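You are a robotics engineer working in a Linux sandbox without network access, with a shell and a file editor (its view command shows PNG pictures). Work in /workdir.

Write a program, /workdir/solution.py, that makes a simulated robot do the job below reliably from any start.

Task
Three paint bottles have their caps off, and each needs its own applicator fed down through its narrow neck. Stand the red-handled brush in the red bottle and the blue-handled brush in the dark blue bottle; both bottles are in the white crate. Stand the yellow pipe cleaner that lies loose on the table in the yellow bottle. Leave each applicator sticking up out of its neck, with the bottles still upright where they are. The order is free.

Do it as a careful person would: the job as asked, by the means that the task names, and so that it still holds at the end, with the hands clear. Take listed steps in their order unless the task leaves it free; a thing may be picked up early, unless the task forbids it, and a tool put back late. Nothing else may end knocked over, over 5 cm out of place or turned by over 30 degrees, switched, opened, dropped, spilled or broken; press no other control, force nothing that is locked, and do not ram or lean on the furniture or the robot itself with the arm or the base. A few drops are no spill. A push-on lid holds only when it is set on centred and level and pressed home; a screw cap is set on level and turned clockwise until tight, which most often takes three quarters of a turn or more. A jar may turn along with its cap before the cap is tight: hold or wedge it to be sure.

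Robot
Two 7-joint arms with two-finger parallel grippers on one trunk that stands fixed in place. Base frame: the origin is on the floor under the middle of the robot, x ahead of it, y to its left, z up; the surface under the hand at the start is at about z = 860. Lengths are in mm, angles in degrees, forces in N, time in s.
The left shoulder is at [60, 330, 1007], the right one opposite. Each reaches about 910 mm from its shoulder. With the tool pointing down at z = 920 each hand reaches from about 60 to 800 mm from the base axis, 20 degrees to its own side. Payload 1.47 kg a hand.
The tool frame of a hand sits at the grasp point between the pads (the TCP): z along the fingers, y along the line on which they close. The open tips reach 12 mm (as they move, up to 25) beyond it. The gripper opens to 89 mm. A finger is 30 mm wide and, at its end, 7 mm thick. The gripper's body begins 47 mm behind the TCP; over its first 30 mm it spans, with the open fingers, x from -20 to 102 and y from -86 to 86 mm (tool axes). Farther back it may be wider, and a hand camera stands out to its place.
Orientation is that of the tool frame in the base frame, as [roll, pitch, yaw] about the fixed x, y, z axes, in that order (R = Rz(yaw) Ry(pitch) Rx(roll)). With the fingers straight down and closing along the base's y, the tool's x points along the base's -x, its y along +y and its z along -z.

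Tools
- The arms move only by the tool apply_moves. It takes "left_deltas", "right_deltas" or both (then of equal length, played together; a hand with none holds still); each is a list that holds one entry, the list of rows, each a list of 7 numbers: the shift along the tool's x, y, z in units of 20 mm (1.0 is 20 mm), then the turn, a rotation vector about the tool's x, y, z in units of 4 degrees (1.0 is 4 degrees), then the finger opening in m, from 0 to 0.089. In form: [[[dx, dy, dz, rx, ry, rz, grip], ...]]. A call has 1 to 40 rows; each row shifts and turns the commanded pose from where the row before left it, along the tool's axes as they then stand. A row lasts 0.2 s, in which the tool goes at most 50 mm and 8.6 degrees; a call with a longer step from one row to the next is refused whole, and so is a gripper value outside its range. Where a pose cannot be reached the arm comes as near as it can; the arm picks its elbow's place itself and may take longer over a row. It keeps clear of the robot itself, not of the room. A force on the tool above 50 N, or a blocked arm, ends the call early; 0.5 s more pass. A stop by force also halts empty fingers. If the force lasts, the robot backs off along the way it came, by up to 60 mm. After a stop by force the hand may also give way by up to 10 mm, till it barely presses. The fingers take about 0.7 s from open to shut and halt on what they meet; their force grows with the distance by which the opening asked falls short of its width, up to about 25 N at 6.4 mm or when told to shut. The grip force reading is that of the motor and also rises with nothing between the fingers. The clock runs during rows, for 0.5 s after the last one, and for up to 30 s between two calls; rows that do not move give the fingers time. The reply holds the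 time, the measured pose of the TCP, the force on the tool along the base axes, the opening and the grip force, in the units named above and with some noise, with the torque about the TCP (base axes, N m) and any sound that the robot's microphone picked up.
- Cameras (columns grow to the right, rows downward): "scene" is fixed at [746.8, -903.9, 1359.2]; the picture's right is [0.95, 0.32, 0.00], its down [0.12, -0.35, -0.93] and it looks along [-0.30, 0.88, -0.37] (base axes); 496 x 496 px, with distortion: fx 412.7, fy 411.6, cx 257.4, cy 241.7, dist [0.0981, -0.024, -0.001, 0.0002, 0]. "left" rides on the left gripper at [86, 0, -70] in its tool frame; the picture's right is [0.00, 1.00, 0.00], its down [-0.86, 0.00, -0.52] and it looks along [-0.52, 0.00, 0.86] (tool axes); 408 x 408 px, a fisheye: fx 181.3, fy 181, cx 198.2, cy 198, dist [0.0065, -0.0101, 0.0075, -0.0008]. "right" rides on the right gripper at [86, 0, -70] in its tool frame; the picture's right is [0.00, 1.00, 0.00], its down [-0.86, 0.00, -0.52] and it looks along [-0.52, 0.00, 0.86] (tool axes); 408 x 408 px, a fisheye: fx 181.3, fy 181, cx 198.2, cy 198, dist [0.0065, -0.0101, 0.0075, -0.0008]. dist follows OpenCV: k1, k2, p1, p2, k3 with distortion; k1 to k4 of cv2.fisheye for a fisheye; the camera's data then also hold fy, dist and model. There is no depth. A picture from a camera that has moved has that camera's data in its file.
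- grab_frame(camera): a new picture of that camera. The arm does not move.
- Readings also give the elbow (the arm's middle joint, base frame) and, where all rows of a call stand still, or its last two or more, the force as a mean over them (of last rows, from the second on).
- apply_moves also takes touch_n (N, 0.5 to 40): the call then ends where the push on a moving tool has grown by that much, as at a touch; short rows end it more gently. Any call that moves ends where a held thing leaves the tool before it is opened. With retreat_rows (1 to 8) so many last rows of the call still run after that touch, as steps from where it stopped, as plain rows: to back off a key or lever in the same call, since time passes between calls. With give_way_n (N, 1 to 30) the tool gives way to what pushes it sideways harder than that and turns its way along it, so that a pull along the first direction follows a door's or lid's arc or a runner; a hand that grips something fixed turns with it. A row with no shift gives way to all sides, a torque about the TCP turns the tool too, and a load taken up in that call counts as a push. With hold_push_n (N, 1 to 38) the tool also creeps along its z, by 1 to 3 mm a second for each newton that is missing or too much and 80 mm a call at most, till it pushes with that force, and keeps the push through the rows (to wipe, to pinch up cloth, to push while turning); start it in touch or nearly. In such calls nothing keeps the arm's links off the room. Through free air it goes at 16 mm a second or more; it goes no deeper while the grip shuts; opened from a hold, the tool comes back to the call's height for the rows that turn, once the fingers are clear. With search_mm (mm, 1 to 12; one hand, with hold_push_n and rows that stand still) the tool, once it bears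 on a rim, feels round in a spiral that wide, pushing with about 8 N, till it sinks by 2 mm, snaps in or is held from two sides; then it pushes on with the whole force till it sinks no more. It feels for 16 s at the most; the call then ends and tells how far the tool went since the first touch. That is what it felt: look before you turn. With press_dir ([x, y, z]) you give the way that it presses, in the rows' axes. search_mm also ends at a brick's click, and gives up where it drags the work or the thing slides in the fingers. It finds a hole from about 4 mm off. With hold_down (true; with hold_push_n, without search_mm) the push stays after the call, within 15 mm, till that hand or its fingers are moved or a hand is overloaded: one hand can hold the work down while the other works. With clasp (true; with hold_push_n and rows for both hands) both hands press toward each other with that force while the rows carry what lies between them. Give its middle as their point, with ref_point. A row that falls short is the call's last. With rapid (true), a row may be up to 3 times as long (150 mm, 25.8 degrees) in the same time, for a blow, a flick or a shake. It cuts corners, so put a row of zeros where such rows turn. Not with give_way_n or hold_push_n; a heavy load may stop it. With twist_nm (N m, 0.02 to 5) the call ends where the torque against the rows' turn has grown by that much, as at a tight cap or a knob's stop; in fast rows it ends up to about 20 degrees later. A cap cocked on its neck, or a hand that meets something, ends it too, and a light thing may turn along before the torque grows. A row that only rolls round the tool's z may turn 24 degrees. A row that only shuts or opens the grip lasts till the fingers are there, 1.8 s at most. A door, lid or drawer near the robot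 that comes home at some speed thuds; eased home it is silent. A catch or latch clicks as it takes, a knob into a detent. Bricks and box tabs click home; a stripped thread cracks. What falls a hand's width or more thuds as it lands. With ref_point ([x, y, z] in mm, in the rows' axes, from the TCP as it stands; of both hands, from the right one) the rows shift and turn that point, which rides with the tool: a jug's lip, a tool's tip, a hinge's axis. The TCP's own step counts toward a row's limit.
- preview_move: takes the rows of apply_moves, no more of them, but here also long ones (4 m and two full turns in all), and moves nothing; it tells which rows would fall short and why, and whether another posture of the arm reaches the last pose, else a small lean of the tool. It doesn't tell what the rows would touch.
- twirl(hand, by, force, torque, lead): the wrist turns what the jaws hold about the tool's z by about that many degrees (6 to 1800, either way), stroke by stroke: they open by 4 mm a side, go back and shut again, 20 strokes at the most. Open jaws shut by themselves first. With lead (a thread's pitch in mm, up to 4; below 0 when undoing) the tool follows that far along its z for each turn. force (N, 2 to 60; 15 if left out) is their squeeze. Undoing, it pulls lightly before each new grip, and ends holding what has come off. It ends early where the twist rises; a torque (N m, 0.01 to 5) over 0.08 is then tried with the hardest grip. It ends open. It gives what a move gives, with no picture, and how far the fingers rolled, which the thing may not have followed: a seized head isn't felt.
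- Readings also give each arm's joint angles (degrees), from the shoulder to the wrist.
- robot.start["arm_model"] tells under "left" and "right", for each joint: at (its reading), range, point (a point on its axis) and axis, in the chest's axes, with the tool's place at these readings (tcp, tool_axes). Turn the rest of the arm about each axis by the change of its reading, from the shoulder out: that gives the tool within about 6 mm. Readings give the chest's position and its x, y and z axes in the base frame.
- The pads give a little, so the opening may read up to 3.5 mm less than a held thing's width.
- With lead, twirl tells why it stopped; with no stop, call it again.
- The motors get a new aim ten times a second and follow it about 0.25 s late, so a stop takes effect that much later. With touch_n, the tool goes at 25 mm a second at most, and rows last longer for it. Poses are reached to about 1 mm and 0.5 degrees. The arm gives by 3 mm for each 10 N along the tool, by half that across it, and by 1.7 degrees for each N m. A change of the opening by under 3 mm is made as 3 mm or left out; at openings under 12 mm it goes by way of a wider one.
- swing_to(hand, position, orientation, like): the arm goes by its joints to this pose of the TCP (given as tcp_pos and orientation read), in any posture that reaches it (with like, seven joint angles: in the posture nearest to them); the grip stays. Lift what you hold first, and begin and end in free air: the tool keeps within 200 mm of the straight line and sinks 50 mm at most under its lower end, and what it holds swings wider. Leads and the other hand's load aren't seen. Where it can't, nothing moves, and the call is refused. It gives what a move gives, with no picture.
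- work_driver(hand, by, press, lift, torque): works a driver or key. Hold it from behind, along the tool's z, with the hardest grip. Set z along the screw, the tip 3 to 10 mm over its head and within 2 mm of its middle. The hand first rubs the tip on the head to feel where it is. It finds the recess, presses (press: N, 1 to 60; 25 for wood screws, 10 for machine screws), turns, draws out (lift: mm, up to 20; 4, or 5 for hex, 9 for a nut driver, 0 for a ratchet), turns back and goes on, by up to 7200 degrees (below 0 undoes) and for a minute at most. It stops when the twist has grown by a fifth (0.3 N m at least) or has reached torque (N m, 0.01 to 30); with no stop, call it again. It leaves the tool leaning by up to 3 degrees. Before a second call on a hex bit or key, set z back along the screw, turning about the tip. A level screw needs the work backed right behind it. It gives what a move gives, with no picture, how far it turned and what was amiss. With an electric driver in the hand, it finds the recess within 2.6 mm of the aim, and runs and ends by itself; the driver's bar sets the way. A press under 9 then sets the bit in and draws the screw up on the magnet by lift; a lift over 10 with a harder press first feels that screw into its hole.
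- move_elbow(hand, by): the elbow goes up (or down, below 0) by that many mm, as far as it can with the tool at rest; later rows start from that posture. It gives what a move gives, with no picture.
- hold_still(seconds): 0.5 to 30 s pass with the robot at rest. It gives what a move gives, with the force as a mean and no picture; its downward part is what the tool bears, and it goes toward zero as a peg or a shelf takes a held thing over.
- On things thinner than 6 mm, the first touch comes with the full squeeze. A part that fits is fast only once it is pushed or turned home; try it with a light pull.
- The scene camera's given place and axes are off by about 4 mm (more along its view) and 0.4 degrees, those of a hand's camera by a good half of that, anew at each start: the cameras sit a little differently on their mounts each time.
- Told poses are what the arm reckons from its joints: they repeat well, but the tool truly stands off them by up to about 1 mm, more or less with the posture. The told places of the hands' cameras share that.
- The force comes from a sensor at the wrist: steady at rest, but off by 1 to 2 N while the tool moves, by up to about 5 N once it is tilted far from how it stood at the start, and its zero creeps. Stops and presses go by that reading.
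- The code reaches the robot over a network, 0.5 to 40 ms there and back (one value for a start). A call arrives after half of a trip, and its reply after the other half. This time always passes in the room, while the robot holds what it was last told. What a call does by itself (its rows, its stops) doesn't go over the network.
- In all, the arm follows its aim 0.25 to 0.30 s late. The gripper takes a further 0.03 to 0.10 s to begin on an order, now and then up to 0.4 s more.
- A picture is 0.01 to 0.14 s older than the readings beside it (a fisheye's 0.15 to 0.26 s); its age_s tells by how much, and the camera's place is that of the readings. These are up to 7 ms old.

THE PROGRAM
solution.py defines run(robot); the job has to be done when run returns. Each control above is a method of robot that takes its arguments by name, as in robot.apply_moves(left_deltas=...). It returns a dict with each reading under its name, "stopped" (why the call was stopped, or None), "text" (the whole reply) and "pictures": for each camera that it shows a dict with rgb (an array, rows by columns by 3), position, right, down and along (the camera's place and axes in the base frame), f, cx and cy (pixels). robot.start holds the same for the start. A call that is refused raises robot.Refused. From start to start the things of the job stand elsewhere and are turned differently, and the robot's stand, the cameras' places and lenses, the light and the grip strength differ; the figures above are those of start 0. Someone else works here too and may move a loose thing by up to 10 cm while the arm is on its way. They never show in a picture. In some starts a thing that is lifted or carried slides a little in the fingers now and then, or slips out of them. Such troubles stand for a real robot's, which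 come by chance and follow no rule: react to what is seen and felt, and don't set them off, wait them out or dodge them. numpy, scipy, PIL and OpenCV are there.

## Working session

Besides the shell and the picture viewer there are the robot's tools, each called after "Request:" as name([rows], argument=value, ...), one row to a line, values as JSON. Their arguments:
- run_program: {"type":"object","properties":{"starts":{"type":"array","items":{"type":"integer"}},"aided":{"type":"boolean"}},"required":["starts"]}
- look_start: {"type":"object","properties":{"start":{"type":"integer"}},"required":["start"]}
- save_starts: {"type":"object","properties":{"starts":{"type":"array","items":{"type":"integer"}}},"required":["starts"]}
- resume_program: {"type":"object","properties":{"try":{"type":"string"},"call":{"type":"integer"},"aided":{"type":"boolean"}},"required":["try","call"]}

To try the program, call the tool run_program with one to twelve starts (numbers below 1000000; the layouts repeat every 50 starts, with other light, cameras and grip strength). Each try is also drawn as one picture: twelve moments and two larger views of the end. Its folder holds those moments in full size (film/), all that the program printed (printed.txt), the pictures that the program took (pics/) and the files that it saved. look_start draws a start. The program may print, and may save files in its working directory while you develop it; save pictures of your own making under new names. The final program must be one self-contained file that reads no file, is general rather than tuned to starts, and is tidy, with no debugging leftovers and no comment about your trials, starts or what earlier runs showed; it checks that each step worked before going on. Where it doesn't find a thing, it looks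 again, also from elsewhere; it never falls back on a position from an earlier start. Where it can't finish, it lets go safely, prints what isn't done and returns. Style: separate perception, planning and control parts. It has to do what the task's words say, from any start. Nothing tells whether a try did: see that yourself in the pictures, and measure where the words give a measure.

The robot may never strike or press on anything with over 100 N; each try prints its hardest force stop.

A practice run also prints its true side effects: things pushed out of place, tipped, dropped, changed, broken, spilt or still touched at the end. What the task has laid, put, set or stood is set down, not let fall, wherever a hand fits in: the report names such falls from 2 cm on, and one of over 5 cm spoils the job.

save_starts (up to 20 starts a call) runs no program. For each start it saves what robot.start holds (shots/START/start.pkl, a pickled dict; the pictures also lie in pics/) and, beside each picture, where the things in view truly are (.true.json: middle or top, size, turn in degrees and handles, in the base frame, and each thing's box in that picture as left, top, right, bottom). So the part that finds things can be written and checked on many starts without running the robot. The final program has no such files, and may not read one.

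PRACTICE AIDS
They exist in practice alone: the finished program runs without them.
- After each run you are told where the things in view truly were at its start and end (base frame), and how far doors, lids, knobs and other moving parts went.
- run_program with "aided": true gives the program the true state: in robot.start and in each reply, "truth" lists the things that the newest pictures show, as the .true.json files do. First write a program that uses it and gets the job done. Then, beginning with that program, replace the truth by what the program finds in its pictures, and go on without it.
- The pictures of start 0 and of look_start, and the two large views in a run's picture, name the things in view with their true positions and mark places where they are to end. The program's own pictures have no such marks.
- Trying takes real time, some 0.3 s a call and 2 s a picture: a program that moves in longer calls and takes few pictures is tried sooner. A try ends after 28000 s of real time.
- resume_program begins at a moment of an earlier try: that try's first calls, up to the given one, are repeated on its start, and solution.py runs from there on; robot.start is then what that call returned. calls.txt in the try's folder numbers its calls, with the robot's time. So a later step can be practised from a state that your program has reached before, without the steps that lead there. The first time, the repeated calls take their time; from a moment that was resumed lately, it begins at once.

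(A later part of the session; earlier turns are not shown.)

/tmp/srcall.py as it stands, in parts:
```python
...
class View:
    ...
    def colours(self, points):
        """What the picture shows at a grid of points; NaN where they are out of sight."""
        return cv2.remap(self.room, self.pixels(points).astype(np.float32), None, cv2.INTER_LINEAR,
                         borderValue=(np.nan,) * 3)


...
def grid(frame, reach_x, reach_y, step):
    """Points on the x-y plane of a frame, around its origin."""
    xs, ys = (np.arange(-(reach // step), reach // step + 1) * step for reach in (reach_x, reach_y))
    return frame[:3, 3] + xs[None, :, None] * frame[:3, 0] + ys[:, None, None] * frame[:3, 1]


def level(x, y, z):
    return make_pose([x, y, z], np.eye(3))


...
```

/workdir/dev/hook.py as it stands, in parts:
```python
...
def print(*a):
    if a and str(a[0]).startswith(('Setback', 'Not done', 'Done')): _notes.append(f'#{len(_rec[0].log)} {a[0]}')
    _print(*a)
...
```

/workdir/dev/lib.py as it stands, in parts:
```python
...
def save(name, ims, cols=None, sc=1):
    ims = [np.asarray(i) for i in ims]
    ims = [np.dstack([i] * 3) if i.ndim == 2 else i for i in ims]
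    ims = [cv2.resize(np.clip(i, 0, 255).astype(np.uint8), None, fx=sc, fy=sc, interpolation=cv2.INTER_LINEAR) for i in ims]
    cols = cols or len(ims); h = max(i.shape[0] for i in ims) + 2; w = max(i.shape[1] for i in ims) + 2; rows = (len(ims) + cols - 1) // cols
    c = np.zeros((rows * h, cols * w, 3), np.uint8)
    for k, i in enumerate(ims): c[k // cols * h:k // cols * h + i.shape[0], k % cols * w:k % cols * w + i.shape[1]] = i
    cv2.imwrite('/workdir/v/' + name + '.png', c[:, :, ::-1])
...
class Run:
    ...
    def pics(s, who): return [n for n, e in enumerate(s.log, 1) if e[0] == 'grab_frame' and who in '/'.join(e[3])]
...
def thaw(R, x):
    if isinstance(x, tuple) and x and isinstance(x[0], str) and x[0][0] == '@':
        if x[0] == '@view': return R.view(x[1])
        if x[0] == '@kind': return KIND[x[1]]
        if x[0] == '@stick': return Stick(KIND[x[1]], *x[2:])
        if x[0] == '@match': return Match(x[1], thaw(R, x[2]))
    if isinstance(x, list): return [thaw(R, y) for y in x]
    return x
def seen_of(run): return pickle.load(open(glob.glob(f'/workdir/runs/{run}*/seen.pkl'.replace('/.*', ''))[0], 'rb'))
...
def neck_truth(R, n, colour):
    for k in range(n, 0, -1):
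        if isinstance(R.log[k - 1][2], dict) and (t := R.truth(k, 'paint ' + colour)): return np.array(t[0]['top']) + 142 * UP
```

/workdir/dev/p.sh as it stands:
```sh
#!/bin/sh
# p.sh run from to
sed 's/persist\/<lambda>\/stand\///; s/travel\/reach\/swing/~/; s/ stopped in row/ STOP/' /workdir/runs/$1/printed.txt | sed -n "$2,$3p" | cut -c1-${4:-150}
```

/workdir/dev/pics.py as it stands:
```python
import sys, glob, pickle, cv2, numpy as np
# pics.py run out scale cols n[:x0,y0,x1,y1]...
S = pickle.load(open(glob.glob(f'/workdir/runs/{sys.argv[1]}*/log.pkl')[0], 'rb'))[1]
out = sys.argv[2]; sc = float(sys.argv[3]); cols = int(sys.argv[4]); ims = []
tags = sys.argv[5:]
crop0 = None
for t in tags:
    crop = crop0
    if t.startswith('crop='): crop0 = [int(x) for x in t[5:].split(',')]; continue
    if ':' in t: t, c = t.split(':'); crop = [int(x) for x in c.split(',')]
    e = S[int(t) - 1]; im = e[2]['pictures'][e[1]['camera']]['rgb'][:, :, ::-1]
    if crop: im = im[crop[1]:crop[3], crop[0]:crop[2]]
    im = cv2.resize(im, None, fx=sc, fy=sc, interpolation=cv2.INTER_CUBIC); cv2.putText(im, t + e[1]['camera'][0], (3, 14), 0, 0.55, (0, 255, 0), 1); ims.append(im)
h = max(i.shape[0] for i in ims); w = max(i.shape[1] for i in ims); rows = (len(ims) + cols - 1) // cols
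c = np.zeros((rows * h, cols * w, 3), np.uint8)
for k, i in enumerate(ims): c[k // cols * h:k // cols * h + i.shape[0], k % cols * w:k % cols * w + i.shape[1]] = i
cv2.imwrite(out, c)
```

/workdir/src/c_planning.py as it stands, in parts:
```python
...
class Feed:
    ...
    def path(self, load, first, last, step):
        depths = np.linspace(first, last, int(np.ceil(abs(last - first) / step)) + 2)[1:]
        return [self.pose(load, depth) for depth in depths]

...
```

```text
truly, at the start (base frame, mm): art brush middle [364.0, 64.0, 865.0], turned 150.0 degrees; paint red top [800.0, 87.0, 871.0], turned 180.0 degrees; art brush middle [309.0, 185.0, 865.0], turned -14.0 degrees; paint blue top [848.0, 124.0, 871.0], turned 180.0 degrees; pipe cleaner middle [226.0, -172.0, 855.0], turned 90.0 degrees; paint yellow top [324.0, -115.0, 864.0], turned -40.0 degrees; paint bottle middle [324.0, -115.0, 933.0], turned -40.0 degrees; scribbled scrap middle [474.0, 209.0, 860.0], turned -152.0 degrees; paint bowl middle [543.0, -153.0, 918.0], turned 180.0 degrees; paint bowl middle [543.0, -153.0, 910.0], turned 180.0 degrees; mixing pot middle [500.0, 345.0, 890.0], turned 180.0 degrees; paint bowl middle [543.0, -153.0, 903.0], turned 180.0 degrees; paint bowl middle [543.0, -153.0, 895.0], turned 180.0 degrees; paint bowl middle [543.0, -153.0, 888.0], turned 180.0 degrees; foil dish middle [624.0, 137.0, 872.0], turned 180.0 degrees; paint pot middle [605.0, 312.0, 890.0], turned 180.0 degrees
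truly, at the end (base frame, mm): art brush middle [799.0, 87.0, 983.0], turned -10.0 degrees; paint red top [800.0, 87.0, 871.0], turned 180.0 degrees; art brush middle [847.0, 123.0, 983.0], turned -11.0 degrees; paint blue top [848.0, 124.0, 871.0], turned 180.0 degrees; pipe cleaner middle [322.0, -125.0, 991.0], turned 168.0 degrees; paint yellow top [324.0, -115.0, 864.0], turned -40.0 degrees; right snap tab of the clear bead box middle [492.0, -453.0, 890.0], turned to -0.0 degrees (shut 0.0, open 60.0); mixing pot middle [500.0, 345.0, 890.0], turned 180.0 degrees; left snap tab of the clear bead box middle [488.0, -313.0, 890.0], turned to -0.0 degrees (shut 0.0, open 60.0); clear bead box lid middle [545.0, -381.0, 892.0], turned to -0.0 degrees (shut 0.0, open 100.0); wooden plaque middle [510.0, 560.0, 864.0], turned 180.0 degrees; wooden bead middle [548.0, -447.0, 869.0], turned 180.0 degrees; left snap tab of the frosted bead box middle [510.0, -643.0, 890.0], turned to -0.0 degrees (shut 0.0, open 60.0); wooden stirrer middle [550.0, 490.0, 861.0], turned 176.0 degrees; clear bead box middle [544.0, -381.0, 875.0], turned -179.0 degrees; wooden bead middle [572.0, -481.0, 869.0], turned 180.0 degrees
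truly, parts that move: left snap tab of the clear bead box turns from 0 (shut) to 60 (open) degrees: -0 at the start, -0 to -0 on the way, -0 at the end; right snap tab of the clear bead box turns from 0 (shut) to 60 (open) degrees: -0 at the start, -0 to -0 on the way, -0 at the end; clear bead box lid turns from 0 (shut) to 100 (open) degrees: -0 at the start, -0 to -0 on the way, -0 at the end; left snap tab of the frosted bead box turns from 0 (shut) to 60 (open) degrees: -0 at the start, -0 to -0 on the way, -0 at the end; craft glue pump slides from 0 (shut) to 13 (open) mm: -0 at the start, -0 to -0 on the way, -0 at the end
...............................................................................................................................................................................................................................................................................................................................................................................................................................................................................................................................................................................................................................................................................................................................................................................................................................................................................................................................................................................................................................................................................................................................................................................................................................................................................................................................................................................................................................................................................................................................................................................................................................................................................................................................................................................................................................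.................................................................................................................................................................................................................................................................................................................................................................................................................................................................................................................................................
#93 Setback: the red brush slipped out of the right hand.
#210 Setback: the pipe cleaner sits too far along in the right hand to be handed over.
#268 Done: all three applicators stand in their bottles.
cpu 57.1

start 12: the program ran to its end; ended at 321 s after 195 calls; force stops 0; side effects: none; picture: runs/013_start12/film.png
truly, at the start (base frame, mm): art brush middle [452.0, -25.0, 865.0], turned 172.0 degrees; paint red top [850.0, 37.0, 871.0], turned 180.0 degrees; art brush middle [298.0, 93.0, 865.0], turned -18.0 degrees; paint blue top [898.0, 74.0, 871.0], turned 180.0 degrees; pipe cleaner middle [276.0, -222.0, 855.0], turned 90.0 degrees; paint yellow top [412.0, -211.0, 864.0], turned -22.0 degrees; paint bottle middle [412.0, -211.0, 933.0], turned -22.0 degrees; scribbled scrap middle [524.0, 159.0, 860.0], turned -152.0 degrees; paint bowl middle [593.0, -203.0, 918.0], turned 180.0 degrees; paint bowl middle [593.0, -203.0, 910.0], turned 180.0 degrees; paint bowl middle [593.0, -203.0, 903.0], turned 180.0 degrees; paint bowl middle [593.0, -203.0, 895.0], turned 180.0 degrees; paint bowl middle [593.0, -203.0, 888.0], turned 180.0 degrees; mixing pot middle [550.0, 295.0, 890.0], turned 180.0 degrees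; left snap tab of the clear bead box middle [538.0, -363.0, 890.0], turned to -0.0 degrees (shut 0.0, open 60.0); paint pot middle [655.0, 262.0, 890.0], turned 180.0 degrees
truly, at the end (base frame, mm): art brush middle [849.0, 37.0, 983.0], turned -35.0 degrees; paint red top [850.0, 37.0, 871.0], turned 180.0 degrees; art brush middle [897.0, 75.0, 983.0], turned -14.0 degrees; paint blue top [898.0, 74.0, 871.0], turned 180.0 degrees; pipe cleaner middle [420.0, -204.0, 993.0], turned -36.0 degrees; paint yellow top [412.0, -211.0, 864.0], turned -22.0 degrees; right snap tab of the clear bead box middle [542.0, -503.0, 890.0], turned to -0.0 degrees (shut 0.0, open 60.0); paint bottle middle [412.0, -211.0, 933.0], turned -22.0 degrees; left snap tab of the clear bead box middle [538.0, -363.0, 890.0], turned to -0.0 degrees (shut 0.0, open 60.0); clear bead box lid middle [595.0, -431.0, 892.0], turned to -0.0 degrees (shut 0.0, open 100.0); wooden plaque middle [560.0, 510.0, 864.0], turned 180.0 degrees; wooden bead middle [575.0, -415.0, 869.0], turned 180.0 degrees; wooden bead middle [589.0, -466.0, 869.0], turned 180.0 degrees; mixing pot middle [550.0, 295.0, 890.0], turned 180.0 degrees; wooden bead middle [598.0, -497.0, 869.0], turned 180.0 degrees; clear bead box middle [594.0, -431.0, 875.0], turned -179.0 degrees
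truly, parts that move: left snap tab of the clear bead box turns from 0 (shut) to 60 (open) degrees: -0 at the start, -0 to -0 on the way, -0 at the end; right snap tab of the clear bead box turns from 0 (shut) to 60 (open) degrees: -0 at the start, -0 to -0 on the way, -0 at the end; clear bead box lid turns from 0 (shut) to 100 (open) degrees: -0 at the start, -0 to -0 on the way, -0 at the end; craft glue pump slides from 0 (shut) to 13 (open) mm: -0 at the start, -0 to -0 on the way, -0 at the end
....................................................................................................................................................................................................................................................................................................................................................................................................................................................................................................................................................................................................................................................................................................................................................................................................................................................................................................................................................................................................................................................................................................................................................................................................................................................................................................................................................................................................................................................................................................................................................................................................................................................................................................................................................................................................................................................................................................................................................................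...................................................................................................................................................................................................................................................................................................................................................................................................................................................................................................
#89 Setback: the red brush slipped out of the right hand.
#195 Done: all three applicators stand in their bottles.
cpu 41.2

start 13: the program ran to its end; ended at 277 s after 165 calls; force stops 0; side effects: none; picture: runs/013_start13/film.png
truly, at the start (base frame, mm): art brush middle [312.0, 38.0, 865.0], turned 160.0 degrees; paint red top [800.0, 37.0, 871.0], turned 180.0 degrees; art brush middle [300.0, 100.0, 865.0], turned 180.0 degrees; paint blue top [848.0, 74.0, 871.0], turned 180.0 degrees; pipe cleaner middle [226.0, -222.0, 855.0], turned 90.0 degrees; paint yellow top [322.0, -68.0, 864.0], turned -85.0 degrees; paint bottle middle [322.0, -68.0, 933.0], turned -85.0 degrees; paint bowl middle [543.0, -203.0, 918.0], turned 180.0 degrees; paint bowl middle [543.0, -203.0, 910.0], turned 180.0 degrees; paint bowl middle [543.0, -203.0, 903.0], turned 180.0 degrees; paint bowl middle [543.0, -203.0, 895.0], turned 180.0 degrees; paint bowl middle [543.0, -203.0, 888.0], turned 180.0 degrees; scribbled scrap middle [474.0, 159.0, 860.0], turned -152.0 degrees; left snap tab of the clear bead box middle [488.0, -363.0, 890.0], turned to -0.0 degrees (shut 0.0, open 60.0); mixing pot middle [500.0, 295.0, 890.0], turned 180.0 degrees; craft feather middle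 [667.0, -210.0, 931.0], turned 147.0 degrees
truly, at the end (base frame, mm): art brush middle [799.0, 37.0, 983.0], turned -11.0 degrees; paint red top [800.0, 37.0, 871.0], turned 180.0 degrees; art brush middle [847.0, 75.0, 983.0], turned -4.0 degrees; paint blue top [848.0, 74.0, 871.0], turned 180.0 degrees; pipe cleaner middle [333.0, -65.0, 994.0], turned -63.0 degrees; paint yellow top [322.0, -68.0, 864.0], turned -85.0 degrees; right snap tab of the clear bead box middle [492.0, -503.0, 890.0], turned to -0.0 degrees (shut 0.0, open 60.0); left snap tab of the clear bead box middle [488.0, -363.0, 890.0], turned to -0.0 degrees (shut 0.0, open 60.0); clear bead box lid middle [545.0, -431.0, 892.0], turned to -0.0 degrees (shut 0.0, open 100.0); wooden plaque middle [510.0, 510.0, 864.0], turned 180.0 degrees; wooden bead middle [548.0, -497.0, 869.0], turned 180.0 degrees; clear bead box middle [544.0, -431.0, 875.0], turned -179.0 degrees; mixing pot middle [500.0, 295.0, 890.0], turned 180.0 degrees; wooden bead middle [555.0, -409.0, 869.0], turned 180.0 degrees; wooden stirrer middle [550.0, 440.0, 861.0], turned 176.0 degrees; wooden bead middle [570.0, -443.0, 869.0], turned 180.0 degrees
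truly, parts that move: left snap tab of the clear bead box turns from 0 (shut) to 60 (open) degrees: -0 at the start, -0 to -0 on the way, -0 at the end; right snap tab of the clear bead box turns from 0 (shut) to 60 (open) degrees: -0 at the start, -0 to -0 on the way, -0 at the end; craft glue pump slides from 0 (shut) to 13 (open) mm: -0 at the start, -0 to -0 on the way, -0 at the end; clear bead box lid turns from 0 (shut) to 100 (open) degrees: -0 at the start, -0 to -0 on the way, -0 at the end
....................................................................................................................................................................................................................................................................................................................................................................................................................................................................................................................................................................................................................................................................................................................................................................................................................................................................................................................................................................................................................................................................................................................................................................................................................................................................................................................................................................................................................................................................................................................................................................................................................................................................................................................................................................................................................................................................................................................................................................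.............................................................................................................................................................................................................................................................................................................................................................................................................................................................................................................................................................
#165 Done: all three applicators stand in their bottles.
cpu 31.7

start 14: the program ran to its end; ended at 283 s after 169 calls; force stops 0; side effects: none; picture: runs/013_start14/film.png
truly, at the start (base frame, mm): art brush middle [405.0, 11.0, 865.0], turned -172.0 degrees; paint red top [800.0, 87.0, 871.0], turned 180.0 degrees; art brush middle [231.0, -25.0, 865.0], turned -70.0 degrees; paint blue top [848.0, 124.0, 871.0], turned 180.0 degrees; pipe cleaner middle [226.0, -172.0, 855.0], turned 90.0 degrees; paint yellow top [394.0, -211.0, 864.0], turned 46.0 degrees; paint bottle middle [394.0, -211.0, 933.0], turned 46.0 degrees; left snap tab of the clear bead box middle [488.0, -313.0, 890.0], turned to -0.0 degrees (shut 0.0, open 60.0); paint bowl middle [543.0, -153.0, 918.0], turned 180.0 degrees; paint bowl middle [543.0, -153.0, 910.0], turned 180.0 degrees; paint bowl middle [543.0, -153.0, 903.0], turned 180.0 degrees; paint bowl middle [543.0, -153.0, 895.0], turned 180.0 degrees; paint bowl middle [543.0, -153.0, 888.0], turned 180.0 degrees; wooden bead middle [577.0, -262.0, 869.0], turned 180.0 degrees; clear bead box lid middle [545.0, -381.0, 892.0], turned to -0.0 degrees (shut 0.0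, open 100.0); clear bead box middle [544.0, -381.0, 875.0], turned -179.0 degrees
truly, at the end (base frame, mm): art brush middle [797.0, 88.0, 983.0], turned -14.0 degrees; paint red top [800.0, 87.0, 871.0], turned 180.0 degrees; art brush middle [847.0, 125.0, 983.0], turned -7.0 degrees; paint blue top [848.0, 124.0, 871.0], turned 180.0 degrees; pipe cleaner middle [399.0, -202.0, 990.0], turned -24.0 degrees; paint yellow top [394.0, -211.0, 864.0], turned 47.0 degrees; right snap tab of the clear bead box middle [492.0, -453.0, 890.0], turned to -0.0 degrees (shut 0.0, open 60.0); mixing pot middle [500.0, 345.0, 890.0], turned 180.0 degrees; left snap tab of the clear bead box middle [488.0, -313.0, 890.0], turned to -0.0 degrees (shut 0.0, open 60.0); paint bottle middle [394.0, -211.0, 933.0], turned 47.0 degrees; clear bead box lid middle [545.0, -381.0, 892.0], turned to -0.0 degrees (shut 0.0, open 100.0); wooden plaque middle [510.0, 560.0, 864.0], turned 180.0 degrees; wooden bead middle [548.0, -447.0, 869.0], turned 180.0 degrees; left snap tab of the frosted bead box middle [510.0, -643.0, 890.0], turned to -0.0 degrees (shut 0.0, open 60.0); clear bead box middle [544.0, -381.0, 875.0], turned -179.0 degrees; wooden stirrer middle [550.0, 490.0, 861.0], turned 176.0 degrees
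truly, parts that move: left snap tab of the clear bead box turns from 0 (shut) to 60 (open) degrees: -0 at the start, -0 to -0 on the way, -0 at the end; clear bead box lid turns from 0 (shut) to 100 (open) degrees: -0 at the start, -0 to -0 on the way, -0 at the end; right snap tab of the clear bead box turns from 0 (shut) to 60 (open) degrees: -0 at the start, -0 to -0 on the way, -0 at the end; left snap tab of the frosted bead box turns from 0 (shut) to 60 (open) degrees: -0 at the start, -0 to -0 on the way, -0 at the end; craft glue pump slides from 0 (shut) to 13 (open) mm: -0 at the start, -0 to -0 on the way, -0 at the end
...............................................................................................................................................................................................................................................................................................................................................................................................................................................................................................................................................................................................................................................................................................................................................................................................................................................................................................................................................................................................................................................................................................................................................................................................................................................................................................................................................................................................................................................................................................................................................................................................................................................................................................................................................................................................................................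..................................................................................................................................................................................................................................................................................................................................................................................................................................................................................................................................................................................................................................................................................................
#169 Done: all three applicators stand in their bottles.
cpu 30.1

start 15: the program ran to its end; ended at 384 s after 223 calls; force stops 0; side effects: none; picture: runs/013_start15/film.png
truly, at the start (base frame, mm): art brush middle [370.0, -29.0, 865.0], turned 176.0 degrees; paint red top [850.0, 37.0, 871.0], turned 180.0 degrees; art brush middle [425.0, 36.0, 865.0], turned 174.0 degrees; paint blue top [898.0, 74.0, 871.0], turned 180.0 degrees; pipe cleaner middle [276.0, -222.0, 855.0], turned 90.0 degrees; paint yellow top [353.0, -166.0, 864.0], turned -144.0 degrees; paint bottle middle [353.0, -166.0, 933.0], turned -144.0 degrees; scribbled scrap middle [524.0, 159.0, 860.0], turned -152.0 degrees; mixing pot middle [550.0, 295.0, 890.0], turned 180.0 degrees; paint bowl middle [593.0, -203.0, 918.0], turned 180.0 degrees; paint bowl middle [593.0, -203.0, 910.0], turned 180.0 degrees; paint bowl middle [593.0, -203.0, 903.0], turned 180.0 degrees; paint bowl middle [593.0, -203.0, 895.0], turned 180.0 degrees; paint bowl middle [593.0, -203.0, 888.0], turned 180.0 degrees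; paint pot middle [655.0, 262.0, 890.0], turned 180.0 degrees; left snap tab of the clear bead box middle [538.0, -363.0, 890.0], turned to -0.0 degrees (shut 0.0, open 60.0)
truly, at the end (base frame, mm): art brush middle [849.0, 38.0, 983.0], turned -39.0 degrees; paint red top [850.0, 37.0, 871.0], turned 180.0 degrees; art brush middle [896.0, 75.0, 983.0], turned -5.0 degrees; paint blue top [898.0, 74.0, 871.0], turned 180.0 degrees; pipe cleaner middle [359.0, -158.0, 991.0], turned -22.0 degrees; paint yellow top [353.0, -166.0, 864.0], turned -144.0 degrees; right snap tab of the clear bead box middle [542.0, -503.0, 890.0], turned to -0.0 degrees (shut 0.0, open 60.0); left snap tab of the clear bead box middle [538.0, -363.0, 890.0], turned to -0.0 degrees (shut 0.0, open 60.0); clear bead box lid middle [595.0, -431.0, 892.0], turned to -0.0 degrees (shut 0.0, open 100.0); rubber stamp middle [540.0, 630.0, 899.0], turned -102.0 degrees; wooden plaque middle [560.0, 510.0, 864.0], turned 180.0 degrees; paint bottle middle [353.0, -166.0, 933.0], turned -144.0 degrees; mixing pot middle [550.0, 295.0, 890.0], turned 180.0 degrees; wooden bead middle [598.0, -497.0, 869.0], turned 180.0 degrees; clear bead box middle [594.0, -431.0, 875.0], turned -179.0 degrees; wooden bead middle [605.0, -409.0, 869.0], turned 180.0 degrees
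truly, parts that move: left snap tab of the clear bead box turns from 0 (shut) to 60 (open) degrees: -0 at the start, -0 to -0 on the way, -0 at the end; right snap tab of the clear bead box turns from 0 (shut) to 60 (open) degrees: -0 at the start, -0 to -0 on the way, -0 at the end; clear bead box lid turns from 0 (shut) to 100 (open) degrees: -0 at the start, -0 to -0 on the way, -0 at the end; craft glue pump slides from 0 (shut) to 13 (open) mm: -0 at the start, -0 to -0 on the way, -0 at the end; left snap tab of the frosted bead box turns from 0 (shut) to 60 (open) degrees: -0 at the start, -0 to -0 on the way, -0 at the end
...............................................................................................................................................................................................................................................................................................................................................................................................................................................................................................................................................................................................................................................................................................................................................................................................................................................................................................................................................................................................................................................................................................................................................................................................................................................................................................................................................................................................................................................................................................................................................................................................................................................................................................................................................................................................................................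..................................................................................................................................................................................................................................................................................................................................................................................................................................................................................................................................................................................................................................................................................................
#223 Done: all three applicators stand in their bottles.
cpu 49.8

start 16: the program ran to its end; ended at 697 s after 396 calls; force stops 0; side effects: none; picture: runs/013_start16/film.png
truly, at the start (base frame, mm): art brush middle [310.0, -42.0, 865.0], turned 166.0 degrees; paint red top [850.0, 87.0, 871.0], turned 180.0 degrees; art brush middle [323.0, 195.0, 865.0], turned -32.0 degrees; paint blue top [898.0, 124.0, 871.0], turned 180.0 degrees; pipe cleaner middle [276.0, -172.0, 855.0], turned 90.0 degrees; paint yellow top [305.0, -119.0, 864.0], turned 3.0 degrees; paint bottle middle [305.0, -119.0, 933.0], turned 3.0 degrees; scribbled scrap middle [524.0, 209.0, 860.0], turned -152.0 degrees; paint bowl middle [593.0, -153.0, 918.0], turned 180.0 degrees; paint bowl middle [593.0, -153.0, 910.0], turned 180.0 degrees; paint bowl middle [593.0, -153.0, 903.0], turned 180.0 degrees; paint bowl middle [593.0, -153.0, 895.0], turned 180.0 degrees; left snap tab of the clear bead box middle [538.0, -313.0, 890.0], turned to -0.0 degrees (shut 0.0, open 60.0); paint bowl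 middle [593.0, -153.0, 888.0], turned 180.0 degrees; mixing pot middle [550.0, 345.0, 890.0], turned 180.0 degrees; foil dish middle [674.0, 137.0, 872.0], turned 180.0 degrees
truly, at the end (base frame, mm): art brush middle [849.0, 87.0, 983.0], turned -6.0 degrees; paint red top [850.0, 87.0, 871.0], turned 180.0 degrees; art brush middle [897.0, 125.0, 983.0], turned -6.0 degrees; paint blue top [898.0, 124.0, 871.0], turned 180.0 degrees; pipe cleaner middle [315.0, -123.0, 994.0], turned -89.0 degrees; paint yellow top [305.0, -119.0, 864.0], turned 3.0 degrees; right snap tab of the clear bead box middle [542.0, -453.0, 890.0], turned to -0.0 degrees (shut 0.0, open 60.0); mixing pot middle [550.0, 345.0, 890.0], turned 180.0 degrees; left snap tab of the clear bead box middle [538.0, -313.0, 890.0], turned to -0.0 degrees (shut 0.0, open 60.0); clear bead box lid middle [595.0, -381.0, 892.0], turned to -0.0 degrees (shut 0.0, open 100.0); wooden plaque middle [560.0, 560.0, 864.0], turned 180.0 degrees; wooden bead middle [591.0, -503.0, 869.0], turned -179.0 degrees; left snap tab of the frosted bead box middle [560.0, -643.0, 890.0], turned to -0.0 degrees (shut 0.0, open 60.0); wooden bead middle [575.0, -365.0, 869.0], turned 180.0 degrees; wooden bead middle [598.0, -447.0, 869.0], turned 180.0 degrees; clear bead box middle [594.0, -381.0, 875.0], turned -179.0 degrees
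truly, parts that move: left snap tab of the clear bead box turns from 0 (shut) to 60 (open) degrees: -0 at the start, -0 to -0 on the way, -0 at the end; clear bead box lid turns from 0 (shut) to 100 (open) degrees: -0 at the start, -0 to -0 on the way, -0 at the end; right snap tab of the clear bead box turns from 0 (shut) to 60 (open) degrees: -0 at the start, -0 to -0 on the way, -0 at the end; left snap tab of the frosted bead box turns from 0 (shut) to 60 (open) degrees: -0 at the start, -0 to -0 on the way, -0 at the end; craft glue pump slides from 0 (shut) to 13 (open) mm: -0 at the start, -0 to -0 on the way, -0 at the end
...............................................................................................................................................................................................................................................................................................................................................................................................................................................................................................................................................................................................................................................................................................................................................................................................................................................................................................................................................................................................................................................................................................................................................................................................................................................................................................................................................................................................................................................................................................................................................................................................................................................................................................................................................................................................................................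......................................................................................................................................................................................................................................................................................................................................
#218 Setback: the pipe cleaner sits too far along in the right hand to be handed over.
#258 Setback: the pipe cleaner sits too far along in the right hand to be handed over.
#298 Setback: the pipe cleaner sits too far along in the right hand to be handed over.
#338 Setback: the pipe cleaner sits too far along in the right hand to be handed over.
#396 Done: all three applicators stand in their bottles.
cpu 80.9

start 17: the program ran to its end; ended at 323 s after 199 calls; force stops 0; side effects: none; picture: runs/013_start17/film.png
truly, at the start (base frame, mm): art brush middle [333.0, 3.0, 865.0], turned -160.0 degrees; paint red top [800.0, 37.0, 871.0], turned 180.0 degrees; art brush middle [186.0, 60.0, 865.0], turned 90.0 degrees; paint blue top [848.0, 74.0, 871.0], turned 180.0 degrees; pipe cleaner middle [226.0, -222.0, 855.0], turned 90.0 degrees; paint yellow top [354.0, -102.0, 864.0], turned -135.0 degrees; paint bottle middle [354.0, -102.0, 933.0], turned -135.0 degrees; scribbled scrap middle [474.0, 159.0, 860.0], turned -152.0 degrees; paint bowl middle [543.0, -203.0, 918.0], turned 180.0 degrees; mixing pot middle [500.0, 295.0, 890.0], turned 180.0 degrees; paint bowl middle [543.0, -203.0, 910.0], turned 180.0 degrees; paint bowl middle [543.0, -203.0, 903.0], turned 180.0 degrees; paint bowl middle [543.0, -203.0, 895.0], turned 180.0 degrees; paint bowl middle [543.0, -203.0, 888.0], turned 180.0 degrees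; foil dish middle [624.0, 87.0, 872.0], turned 180.0 degrees; paint pot middle [605.0, 262.0, 890.0], turned 180.0 degrees
truly, at the end (base frame, mm): art brush middle [798.0, 35.0, 983.0], turned -16.0 degrees; paint red top [800.0, 37.0, 871.0], turned -180.0 degrees; art brush middle [848.0, 74.0, 983.0], turned -15.0 degrees; paint blue top [848.0, 74.0, 871.0], turned 180.0 degrees; pipe cleaner middle [361.0, -94.0, 992.0], turned -20.0 degrees; paint yellow top [354.0, -102.0, 864.0], turned -135.0 degrees; right snap tab of the clear bead box middle [492.0, -503.0, 890.0], turned to -0.0 degrees (shut 0.0, open 60.0); left snap tab of the clear bead box middle [488.0, -363.0, 890.0], turned to -0.0 degrees (shut 0.0, open 60.0); clear bead box lid middle [545.0, -431.0, 892.0], turned to -0.0 degrees (shut 0.0, open 100.0); wooden plaque middle [510.0, 510.0, 864.0], turned 180.0 degrees; rubber stamp middle [490.0, 630.0, 899.0], turned -102.0 degrees; wooden bead middle [548.0, -497.0, 869.0], turned 180.0 degrees; clear bead box middle [544.0, -431.0, 875.0], turned -179.0 degrees; mixing pot middle [500.0, 295.0, 890.0], turned 180.0 degrees; wooden bead middle [555.0, -409.0, 869.0], turned 180.0 degrees; wooden stirrer middle [550.0, 440.0, 861.0], turned 176.0 degrees
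truly, parts that move: left snap tab of the clear bead box turns from 0 (shut) to 60 (open) degrees: -0 at the start, -0 to -0 on the way, -0 at the end; right snap tab of the clear bead box turns from 0 (shut) to 60 (open) degrees: -0 at the start, -0 to -0 on the way, -0 at the end; craft glue pump slides from 0 (shut) to 13 (open) mm: -0 at the start, -0 to -0 on the way, -0 at the end; clear bead box lid turns from 0 (shut) to 100 (open) degrees: -0 at the start, -0 to -0 on the way, -0 at the end; left snap tab of the frosted bead box turns from 0 (shut) to 60 (open) degrees: -0 at the start, -0 to -0 on the way, -0 at the end
...............................................................................................................................................................................................................................................................................................................................................................................................................................................................................................................................................................................................................................................................................................................................................................................................................................................................................................................................................................................................................................................................................................................................................................................................................................................................................................................................................................................................................................................................................................................................................................................................................................................................................................................................................................................................................................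..................................................................................................................................................................................................................................................................................................................................................................................................................................................................................................................................................................................................................................................................................................
#199 Done: all three applicators stand in their bottles.
cpu 39.7

start 18: the program ran to its end; ended at 346 s after 204 calls; force stops 0; side effects: none; picture: runs/013_start18/film.png
truly, at the start (base frame, mm): art brush middle [269.0, -17.0, 865.0], turned 16.0 degrees; paint red top [800.0, -13.0, 871.0], turned 180.0 degrees; art brush middle [300.0, 50.0, 865.0], turned 180.0 degrees; paint blue top [848.0, 24.0, 871.0], turned 180.0 degrees; pipe cleaner middle [226.0, -272.0, 855.0], turned 90.0 degrees; paint yellow top [355.0, -138.0, 864.0], turned -125.0 degrees; paint bottle middle [355.0, -138.0, 933.0], turned -125.0 degrees; paint bowl middle [543.0, -253.0, 918.0], turned 180.0 degrees; paint bowl middle [543.0, -253.0, 910.0], turned 180.0 degrees; paint bowl middle [543.0, -253.0, 903.0], turned 180.0 degrees; paint bowl middle [543.0, -253.0, 895.0], turned 180.0 degrees; paint bowl middle [543.0, -253.0, 888.0], turned 180.0 degrees; scribbled scrap middle [474.0, 109.0, 860.0], turned -152.0 degrees; mixing pot middle [500.0, 245.0, 890.0], turned 180.0 degrees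; left snap tab of the clear bead box middle [488.0, -413.0, 890.0], turned to -0.0 degrees (shut 0.0, open 60.0); craft feather middle [667.0, -260.0, 931.0], turned 147.0 degrees
truly, at the end (base frame, mm): art brush middle [799.0, -12.0, 983.0], turned -1.0 degrees; paint red top [799.0, -13.0, 871.0], turned 180.0 degrees; art brush middle [847.0, 24.0, 983.0], turned -22.0 degrees; paint blue top [848.0, 24.0, 871.0], turned 180.0 degrees; pipe cleaner middle [362.0, -130.0, 993.0], turned -25.0 degrees; paint yellow top [355.0, -138.0, 864.0], turned -125.0 degrees; left snap tab of the clear bead box middle [488.0, -413.0, 890.0], turned to -0.0 degrees (shut 0.0, open 60.0); right snap tab of the clear bead box middle [492.0, -553.0, 890.0], turned to -0.0 degrees (shut 0.0, open 60.0); rubber stamp middle [490.0, 580.0, 899.0], turned -102.0 degrees; clear bead box lid middle [545.0, -481.0, 892.0], turned to -0.0 degrees (shut 0.0, open 100.0); wooden plaque middle [510.0, 460.0, 864.0], turned 180.0 degrees; wooden bead middle [539.0, -516.0, 869.0], turned 180.0 degrees; clear bead box middle [544.0, -481.0, 875.0], turned -179.0 degrees; wooden bead middle [555.0, -459.0, 869.0], turned 180.0 degrees; wooden bead middle [548.0, -547.0, 869.0], turned 180.0 degrees; wooden bead middle [570.0, -493.0, 869.0], turned 180.0 degrees
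truly, parts that move: left snap tab of the clear bead box turns from 0 (shut) to 60 (open) degrees: -0 at the start, -0 to -0 on the way, -0 at the end; right snap tab of the clear bead box turns from 0 (shut) to 60 (open) degrees: -0 at the start, -0 to -0 on the way, -0 at the end; clear bead box lid turns from 0 (shut) to 100 (open) degrees: -0 at the start, -0 to -0 on the way, -0 at the end; craft glue pump slides from 0 (shut) to 13 (open) mm: -0 at the start, -0 to -0 on the way, -0 at the end
....................................................................................................................................................................................................................................................................................................................................................................................................................................................................................................................................................................................................................................................................................................................................................................................................................................................................................................................................................................................................................................................................................................................................................................................................................................................................................................................................................................................................................................................................................................................................................................................................................................................................................................................................................................................................................................................................................................................................................................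.........................................................................................................................................................................................................................................................................................................................................................................................................................................................................
#52 Setback: the blue brush sits too far along in the right hand to be handed over.
#204 Done: all three applicators stand in their bottles.
cpu 44.3
```

```bash
cd /workdir && python dev/score.py -r confirm_neck 013 012 011_x | awk '{printf "%s %s %s ", $1,$2,$4; m=0; out=""; for(i=6;i<=NF;i++) out=out" "$i; print out}' | paste - - - | column -t -s$'\t'
```

```text
bash: column: command not found
```

```bash
cd /workdir && dev/p.sh 013_start10 116 125; python dev/pics.py 013_start10 v/a.png 1.5 3 crop=54,30,354,330 119 121 123 $(python - <<'EOF'
import sys; sys.path.insert(0,'/workdir/dev')
from lib import *
print(*Run('013_start10').pics('measure_neck/look')[-3:])
EOF
)
```

```text
  #116 186s swing measure_neck/park/~ r [329.7, -470.1, 1200.3] q [-28, -40, 0, 116, 1, 88, -8] F [-0.1, -0.2, 0.3] w 88.4 
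  #117 187s apply measure_neck/open l [720.2, 69.0, 1113.3] q [20, 14, 1, 105, 0, 1, 0] F [0.0, 0.1, 0.7] w 88.7 
  #118 189s swing measure_neck/reach/swing l [575.8, -162.6, 1083.8] q [42, 25, 1, 75, 0, 49, 0] F [-0.1, 0.3, 0.4] w 88.7 
  #119 pic left measure_neck/look
  #120 191s swing measure_neck/reach/swing l [626.5, -105.6, 1084.0] q [39, 25, -2, 75, 0, 49, 10] F [-0.2, 0.1, 0.4] w 88.7 
  #121 pic left measure_neck/look
  #122 193s swing measure_neck/reach/swing l [622.1, -142.0, 1083.1] q [39, 30, 0, 67, 0, 51, 0] F [-0.3, 0.3, 0.6] w 88.7 
  #123 pic left measure_neck/look
Setback: the yellow bottle is not where it was seen.
  #124 196s swing measure_neck/search_table/survey/reach/swing l [318.9, 292.3, 1110.4] q [6, -54, 0, 139, 3, 80, -14] F [-0.1, 0.2, -0.1] w 88.7 
```

```bash
cd /workdir && python dev/score.py -r find_neck -kyel 013 012 | cut -c1-100; python dev/score.py -r confirm_neck 013 012 | awk '{out=$1" "$4; for(i=6;i<=NF;i++) out=out" "$i; print out}' | paste - - - ; python dev/pics.py 013_start10 v/a.png 1.1 4 $(python - <<'EOF'
import sys; sys.path.insert(0,'/workdir/dev')
from lib import *
print(*Run('013_start10').pics('survey/look')[:8])
EOF
)
```

```text
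013/10 #16  find_neck     yell locate  [ 462.5 -144.     1. ] 0.29
013/10 #139 find_neck     yell measure [ 458. -141.    1.] 0.30
013/10 #162 find_neck     yell measure [ 458. -141.    1.] 0.29
013/10 #185 find_neck     yell measure [ 461.  -142.5    1. ] 0.28
013/10 #208 find_neck     yell measure [ 456.5 -139.5    1. ] 0.29
013/10 #231 find_neck     yell measure [ 413.  -130.5    8. ] 0.32
013/10 #254 find_neck     yell measure [ 461.  -142.5    1. ] 0.30
013/10 #277 find_neck     yell measure [2.  1.5 1. ] 0.31
013/11 #16  find_neck     yell locate  [1. 1. 1.] 0.43
013/11 #111 find_neck     yell locate  [1. 1. 1.] 0.38
013/11 #137 find_neck     yell locate  [2.5 1.  1. ] 0.42
013/11 #227 find_neck     yell locate  [1. 1. 1.] 0.40
013/12 #16  find_neck     yell locate  [1.5 2.5 1. ] 0.47
013/12 #106 find_neck     yell locate  [0.  2.5 1. ] 0.47
013/13 #16  find_neck     yell locate  [1.5 0.5 1. ] 0.42
013/14 #16  find_neck     yell locate  [0.  2.5 1. ] 0.41
013/15 #16  find_neck     yell locate  [0.5 1.  1. ] 0.42
013/15 #102 find_neck     yell locate  [0.5 1.  1. ] 0.41
013/15 #134 find_neck     yell locate  [0.5 1.  1. ] 0.41
013/16 #16  find_neck     yell locate  [2.  0.5 1. ] 0.37
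013/16 #62  find_neck     yell locate  [2.  0.5 1. ] 0.36
013/16 #195 find_neck     yell locate  [2.  0.5 1. ] 0.36
013/16 #235 find_neck     yell locate  [0.5 0.5 1. ] 0.35
013/16 #275 find_neck     yell locate  [0.5 0.5 1. ] 0.39
013/16 #315 find_neck     yell locate  [0.5 2.  1. ] 0.36
013/16 #355 find_neck     yell locate  [2.  0.5 1. ] 0.39
013/17 #16  find_neck     yell locate  [1. 0. 1.] 0.42
013/17 #53  find_neck     yell locate  [1. 0. 1.] 0.41
013/18 #16  find_neck     yell locate  [1.5 1.5 1. ] 0.43
013/18 #69  find_neck     yell locate  [0.  1.5 1. ] 0.44
013/7  #16  find_neck     yell locate  [10.5  6.   1. ] 0.42
013/8  #16  find_neck     yell locate  [1.  0.5 1. ] 0.41
013/8  #51  find_neck     yell locate  [1.  0.5 1. ] 0.41
013/9  #16  find_neck     yell locate  [-0.5  1.5  1. ] 0.42
012/0  #16  find_neck     yell locate  [9.5 4.  1. ] 0.49
012/0  #169 find_neck     yell locate  [8.  2.5 1. ] 0.49
012/1  #16  find_neck     yell locate  [0.5 2.5 1. ] 0.35
012/3  #16  find_neck     yell locate  [ 2.5 -0.5  1. ] 0.43
012/4  #16  find_neck     yell locate  [-1.5  0.5  1. ] 0.30
012/4  #196 find_neck     yell locate  [-1.5  0.5  1. ] 0.28
012/5  #16  find_neck     yell locate  [-1.  0.  1.] 0.42
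012/6  #16  find_neck     yell locate  [11.   2.5  1. ] 0.31
012/6  #101 find_neck     yell locate  [9.5 2.5 1. ] 0.32
013/10 blue [ 0. 0.5 -7. ] 0.44	013/10 red [-0.5 -0.5 -7. ] 0.58	013/10 yell None 0.21
013/10 yell None 0.21	013/10 yell None 0.19	013/10 yell None 0.24
013/10 yell None 0.20	013/10 yell None 0.15	013/10 yell None 0.26
013/10 yell [-1. -0.5 0. ] 0.61	013/11 blue [ 1.5 -1.5 -7. ] 0.46	013/11 red [ 1. -1. -3.] 0.59
013/11 yell [ 0.5 -1. 0. ] 0.51	013/12 blue [ 2.5 1.5 -5. ] 0.45	013/12 red [ 2. -1. -3.] 0.59
013/12 yell [ 1. -0.5 0. ] 0.47	013/13 blue [ 2. 3. -7.] 0.48	013/13 red [ 2. 0.5 -7. ] 0.59
013/13 yell [ 1. -0.5 0. ] 0.47	013/14 blue [ 0. 2.5 -5. ] 0.34	013/14 red [-0.5 1. -1. ] 0.57
013/14 yell [0. 1.5 0. ] 0.47	013/15 blue [-0.5 1.5 -3. ] 0.44	013/15 red [-0.5 1.5 -5. ] 0.57
013/15 yell [-1.5 0.5 0. ] 0.46	013/16 blue [ 2. 2. -7.] 0.42	013/16 red [ 2. 0.5 -7. ] 0.57
013/16 yell [1.5 0. 0. ] 0.47	013/17 blue [ 2.5 2.5 -7. ] 0.39	013/17 red [ 1.5 -0.5 -7. ] 0.56
013/17 yell [ 1.5 -0.5 0. ] 0.41	013/18 blue [ 0. 1. -5.] 0.35	013/18 red [ 1. 0.5 -7. ] 0.58
013/18 yell [0.5 0.5 0. ] 0.50	013/7 blue at [ 849. 76. 1006.] 0.35	013/7 red [ 0.5 0.5 -5. ] 0.56
013/7 yell [-0.5 0. 0. ] 0.58	013/8 blue [ 1.5 0.5 -7. ] 0.47	013/8 red [ 1.5 0. -7. ] 0.56
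013/8 yell [ 0.5 -1.5 0. ] 0.44	013/9 blue [ 1. 1.5 -7. ] 0.45	013/9 red [ 0.5 1. -1. ] 0.57
013/9 yell [ 0.5 -0.5 0. ] 0.39	012/0 blue [-2.5 0.5 -7. ] 0.37	012/0 red [-1.5 0. -5. ] 0.56
012/0 yell [-1.5 0.5 0. ] 0.49	012/0 yell [0. 0.5 0. ] 0.54	012/1 blue [ 1.5 0.5 -7. ] 0.50
012/1 red [ 1.5 -0.5 -3. ] 0.57	012/1 yell [ 0. -1. 0.] 0.42	012/3 blue [ 0. 2. -7.] 0.48
012/3 red [ 0.5 1. -3. ] 0.58	012/3 yell [ 0. -0.5 0. ] 0.51	012/4 blue [ 0.5 0.5 -7. ] 0.44
012/4 red [ 0.5 0. -7. ] 0.58	012/4 yell [0. 1. 0.] 0.47	012/5 blue [ 1. 1.5 -3. ] 0.38
012/5 red [ 0.5 0. -3. ] 0.57	012/5 yell [1. 0.5 0. ] 0.53	012/6 blue [ 2.5 2.5 -7. ] 0.41
012/6 red [ 1.5 0.5 -1. ] 0.58	012/6 yell [ 1. -0.5 0. ] 0.55	
```

View /workdir/v/a.png

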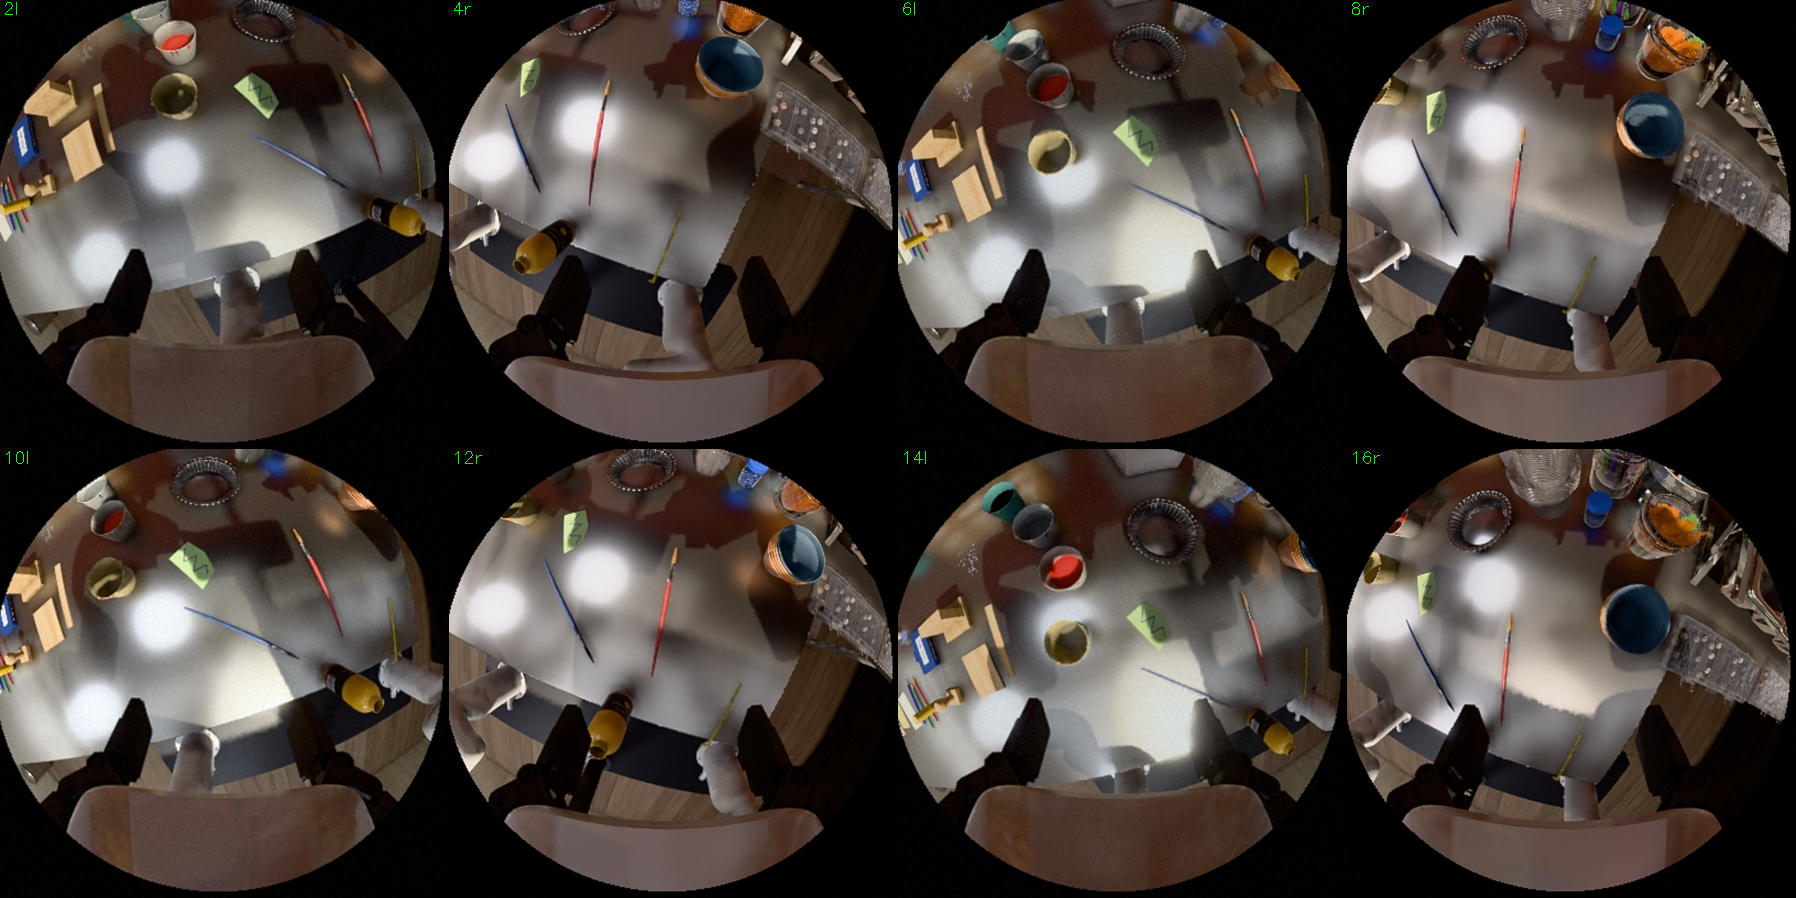

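```bash
cd /workdir && cat > /tmp/t4.py <<'EOF'
import sys,os; sys.path.insert(0,'/workdir/dev')
from lib import *
ims=[]
for run in ['013_start14','013_start18','013_start17','013_start9','012_start0','012_start5']:
    R=Run(run)
    done=set()
    for name,n,a,r,who in seen_of(run):
        if name=='confirm_neck' and a[0] not in done:
            done.add(a[0]); a=thaw(R,a); t=neck_truth(R,n,a[0])
            for v in a[1]:
                im=np.nan_to_num(v.colours(grid(level(*t),32,32,0.32)))
                im=255*(im/255)**0.6
                cv2.circle(im,(100,100),1,(0,255,0),-1)
                ims.append(im)
save('a',ims,9,1)
EOF
python /tmp/t4.py
```

```text
(no output)
```

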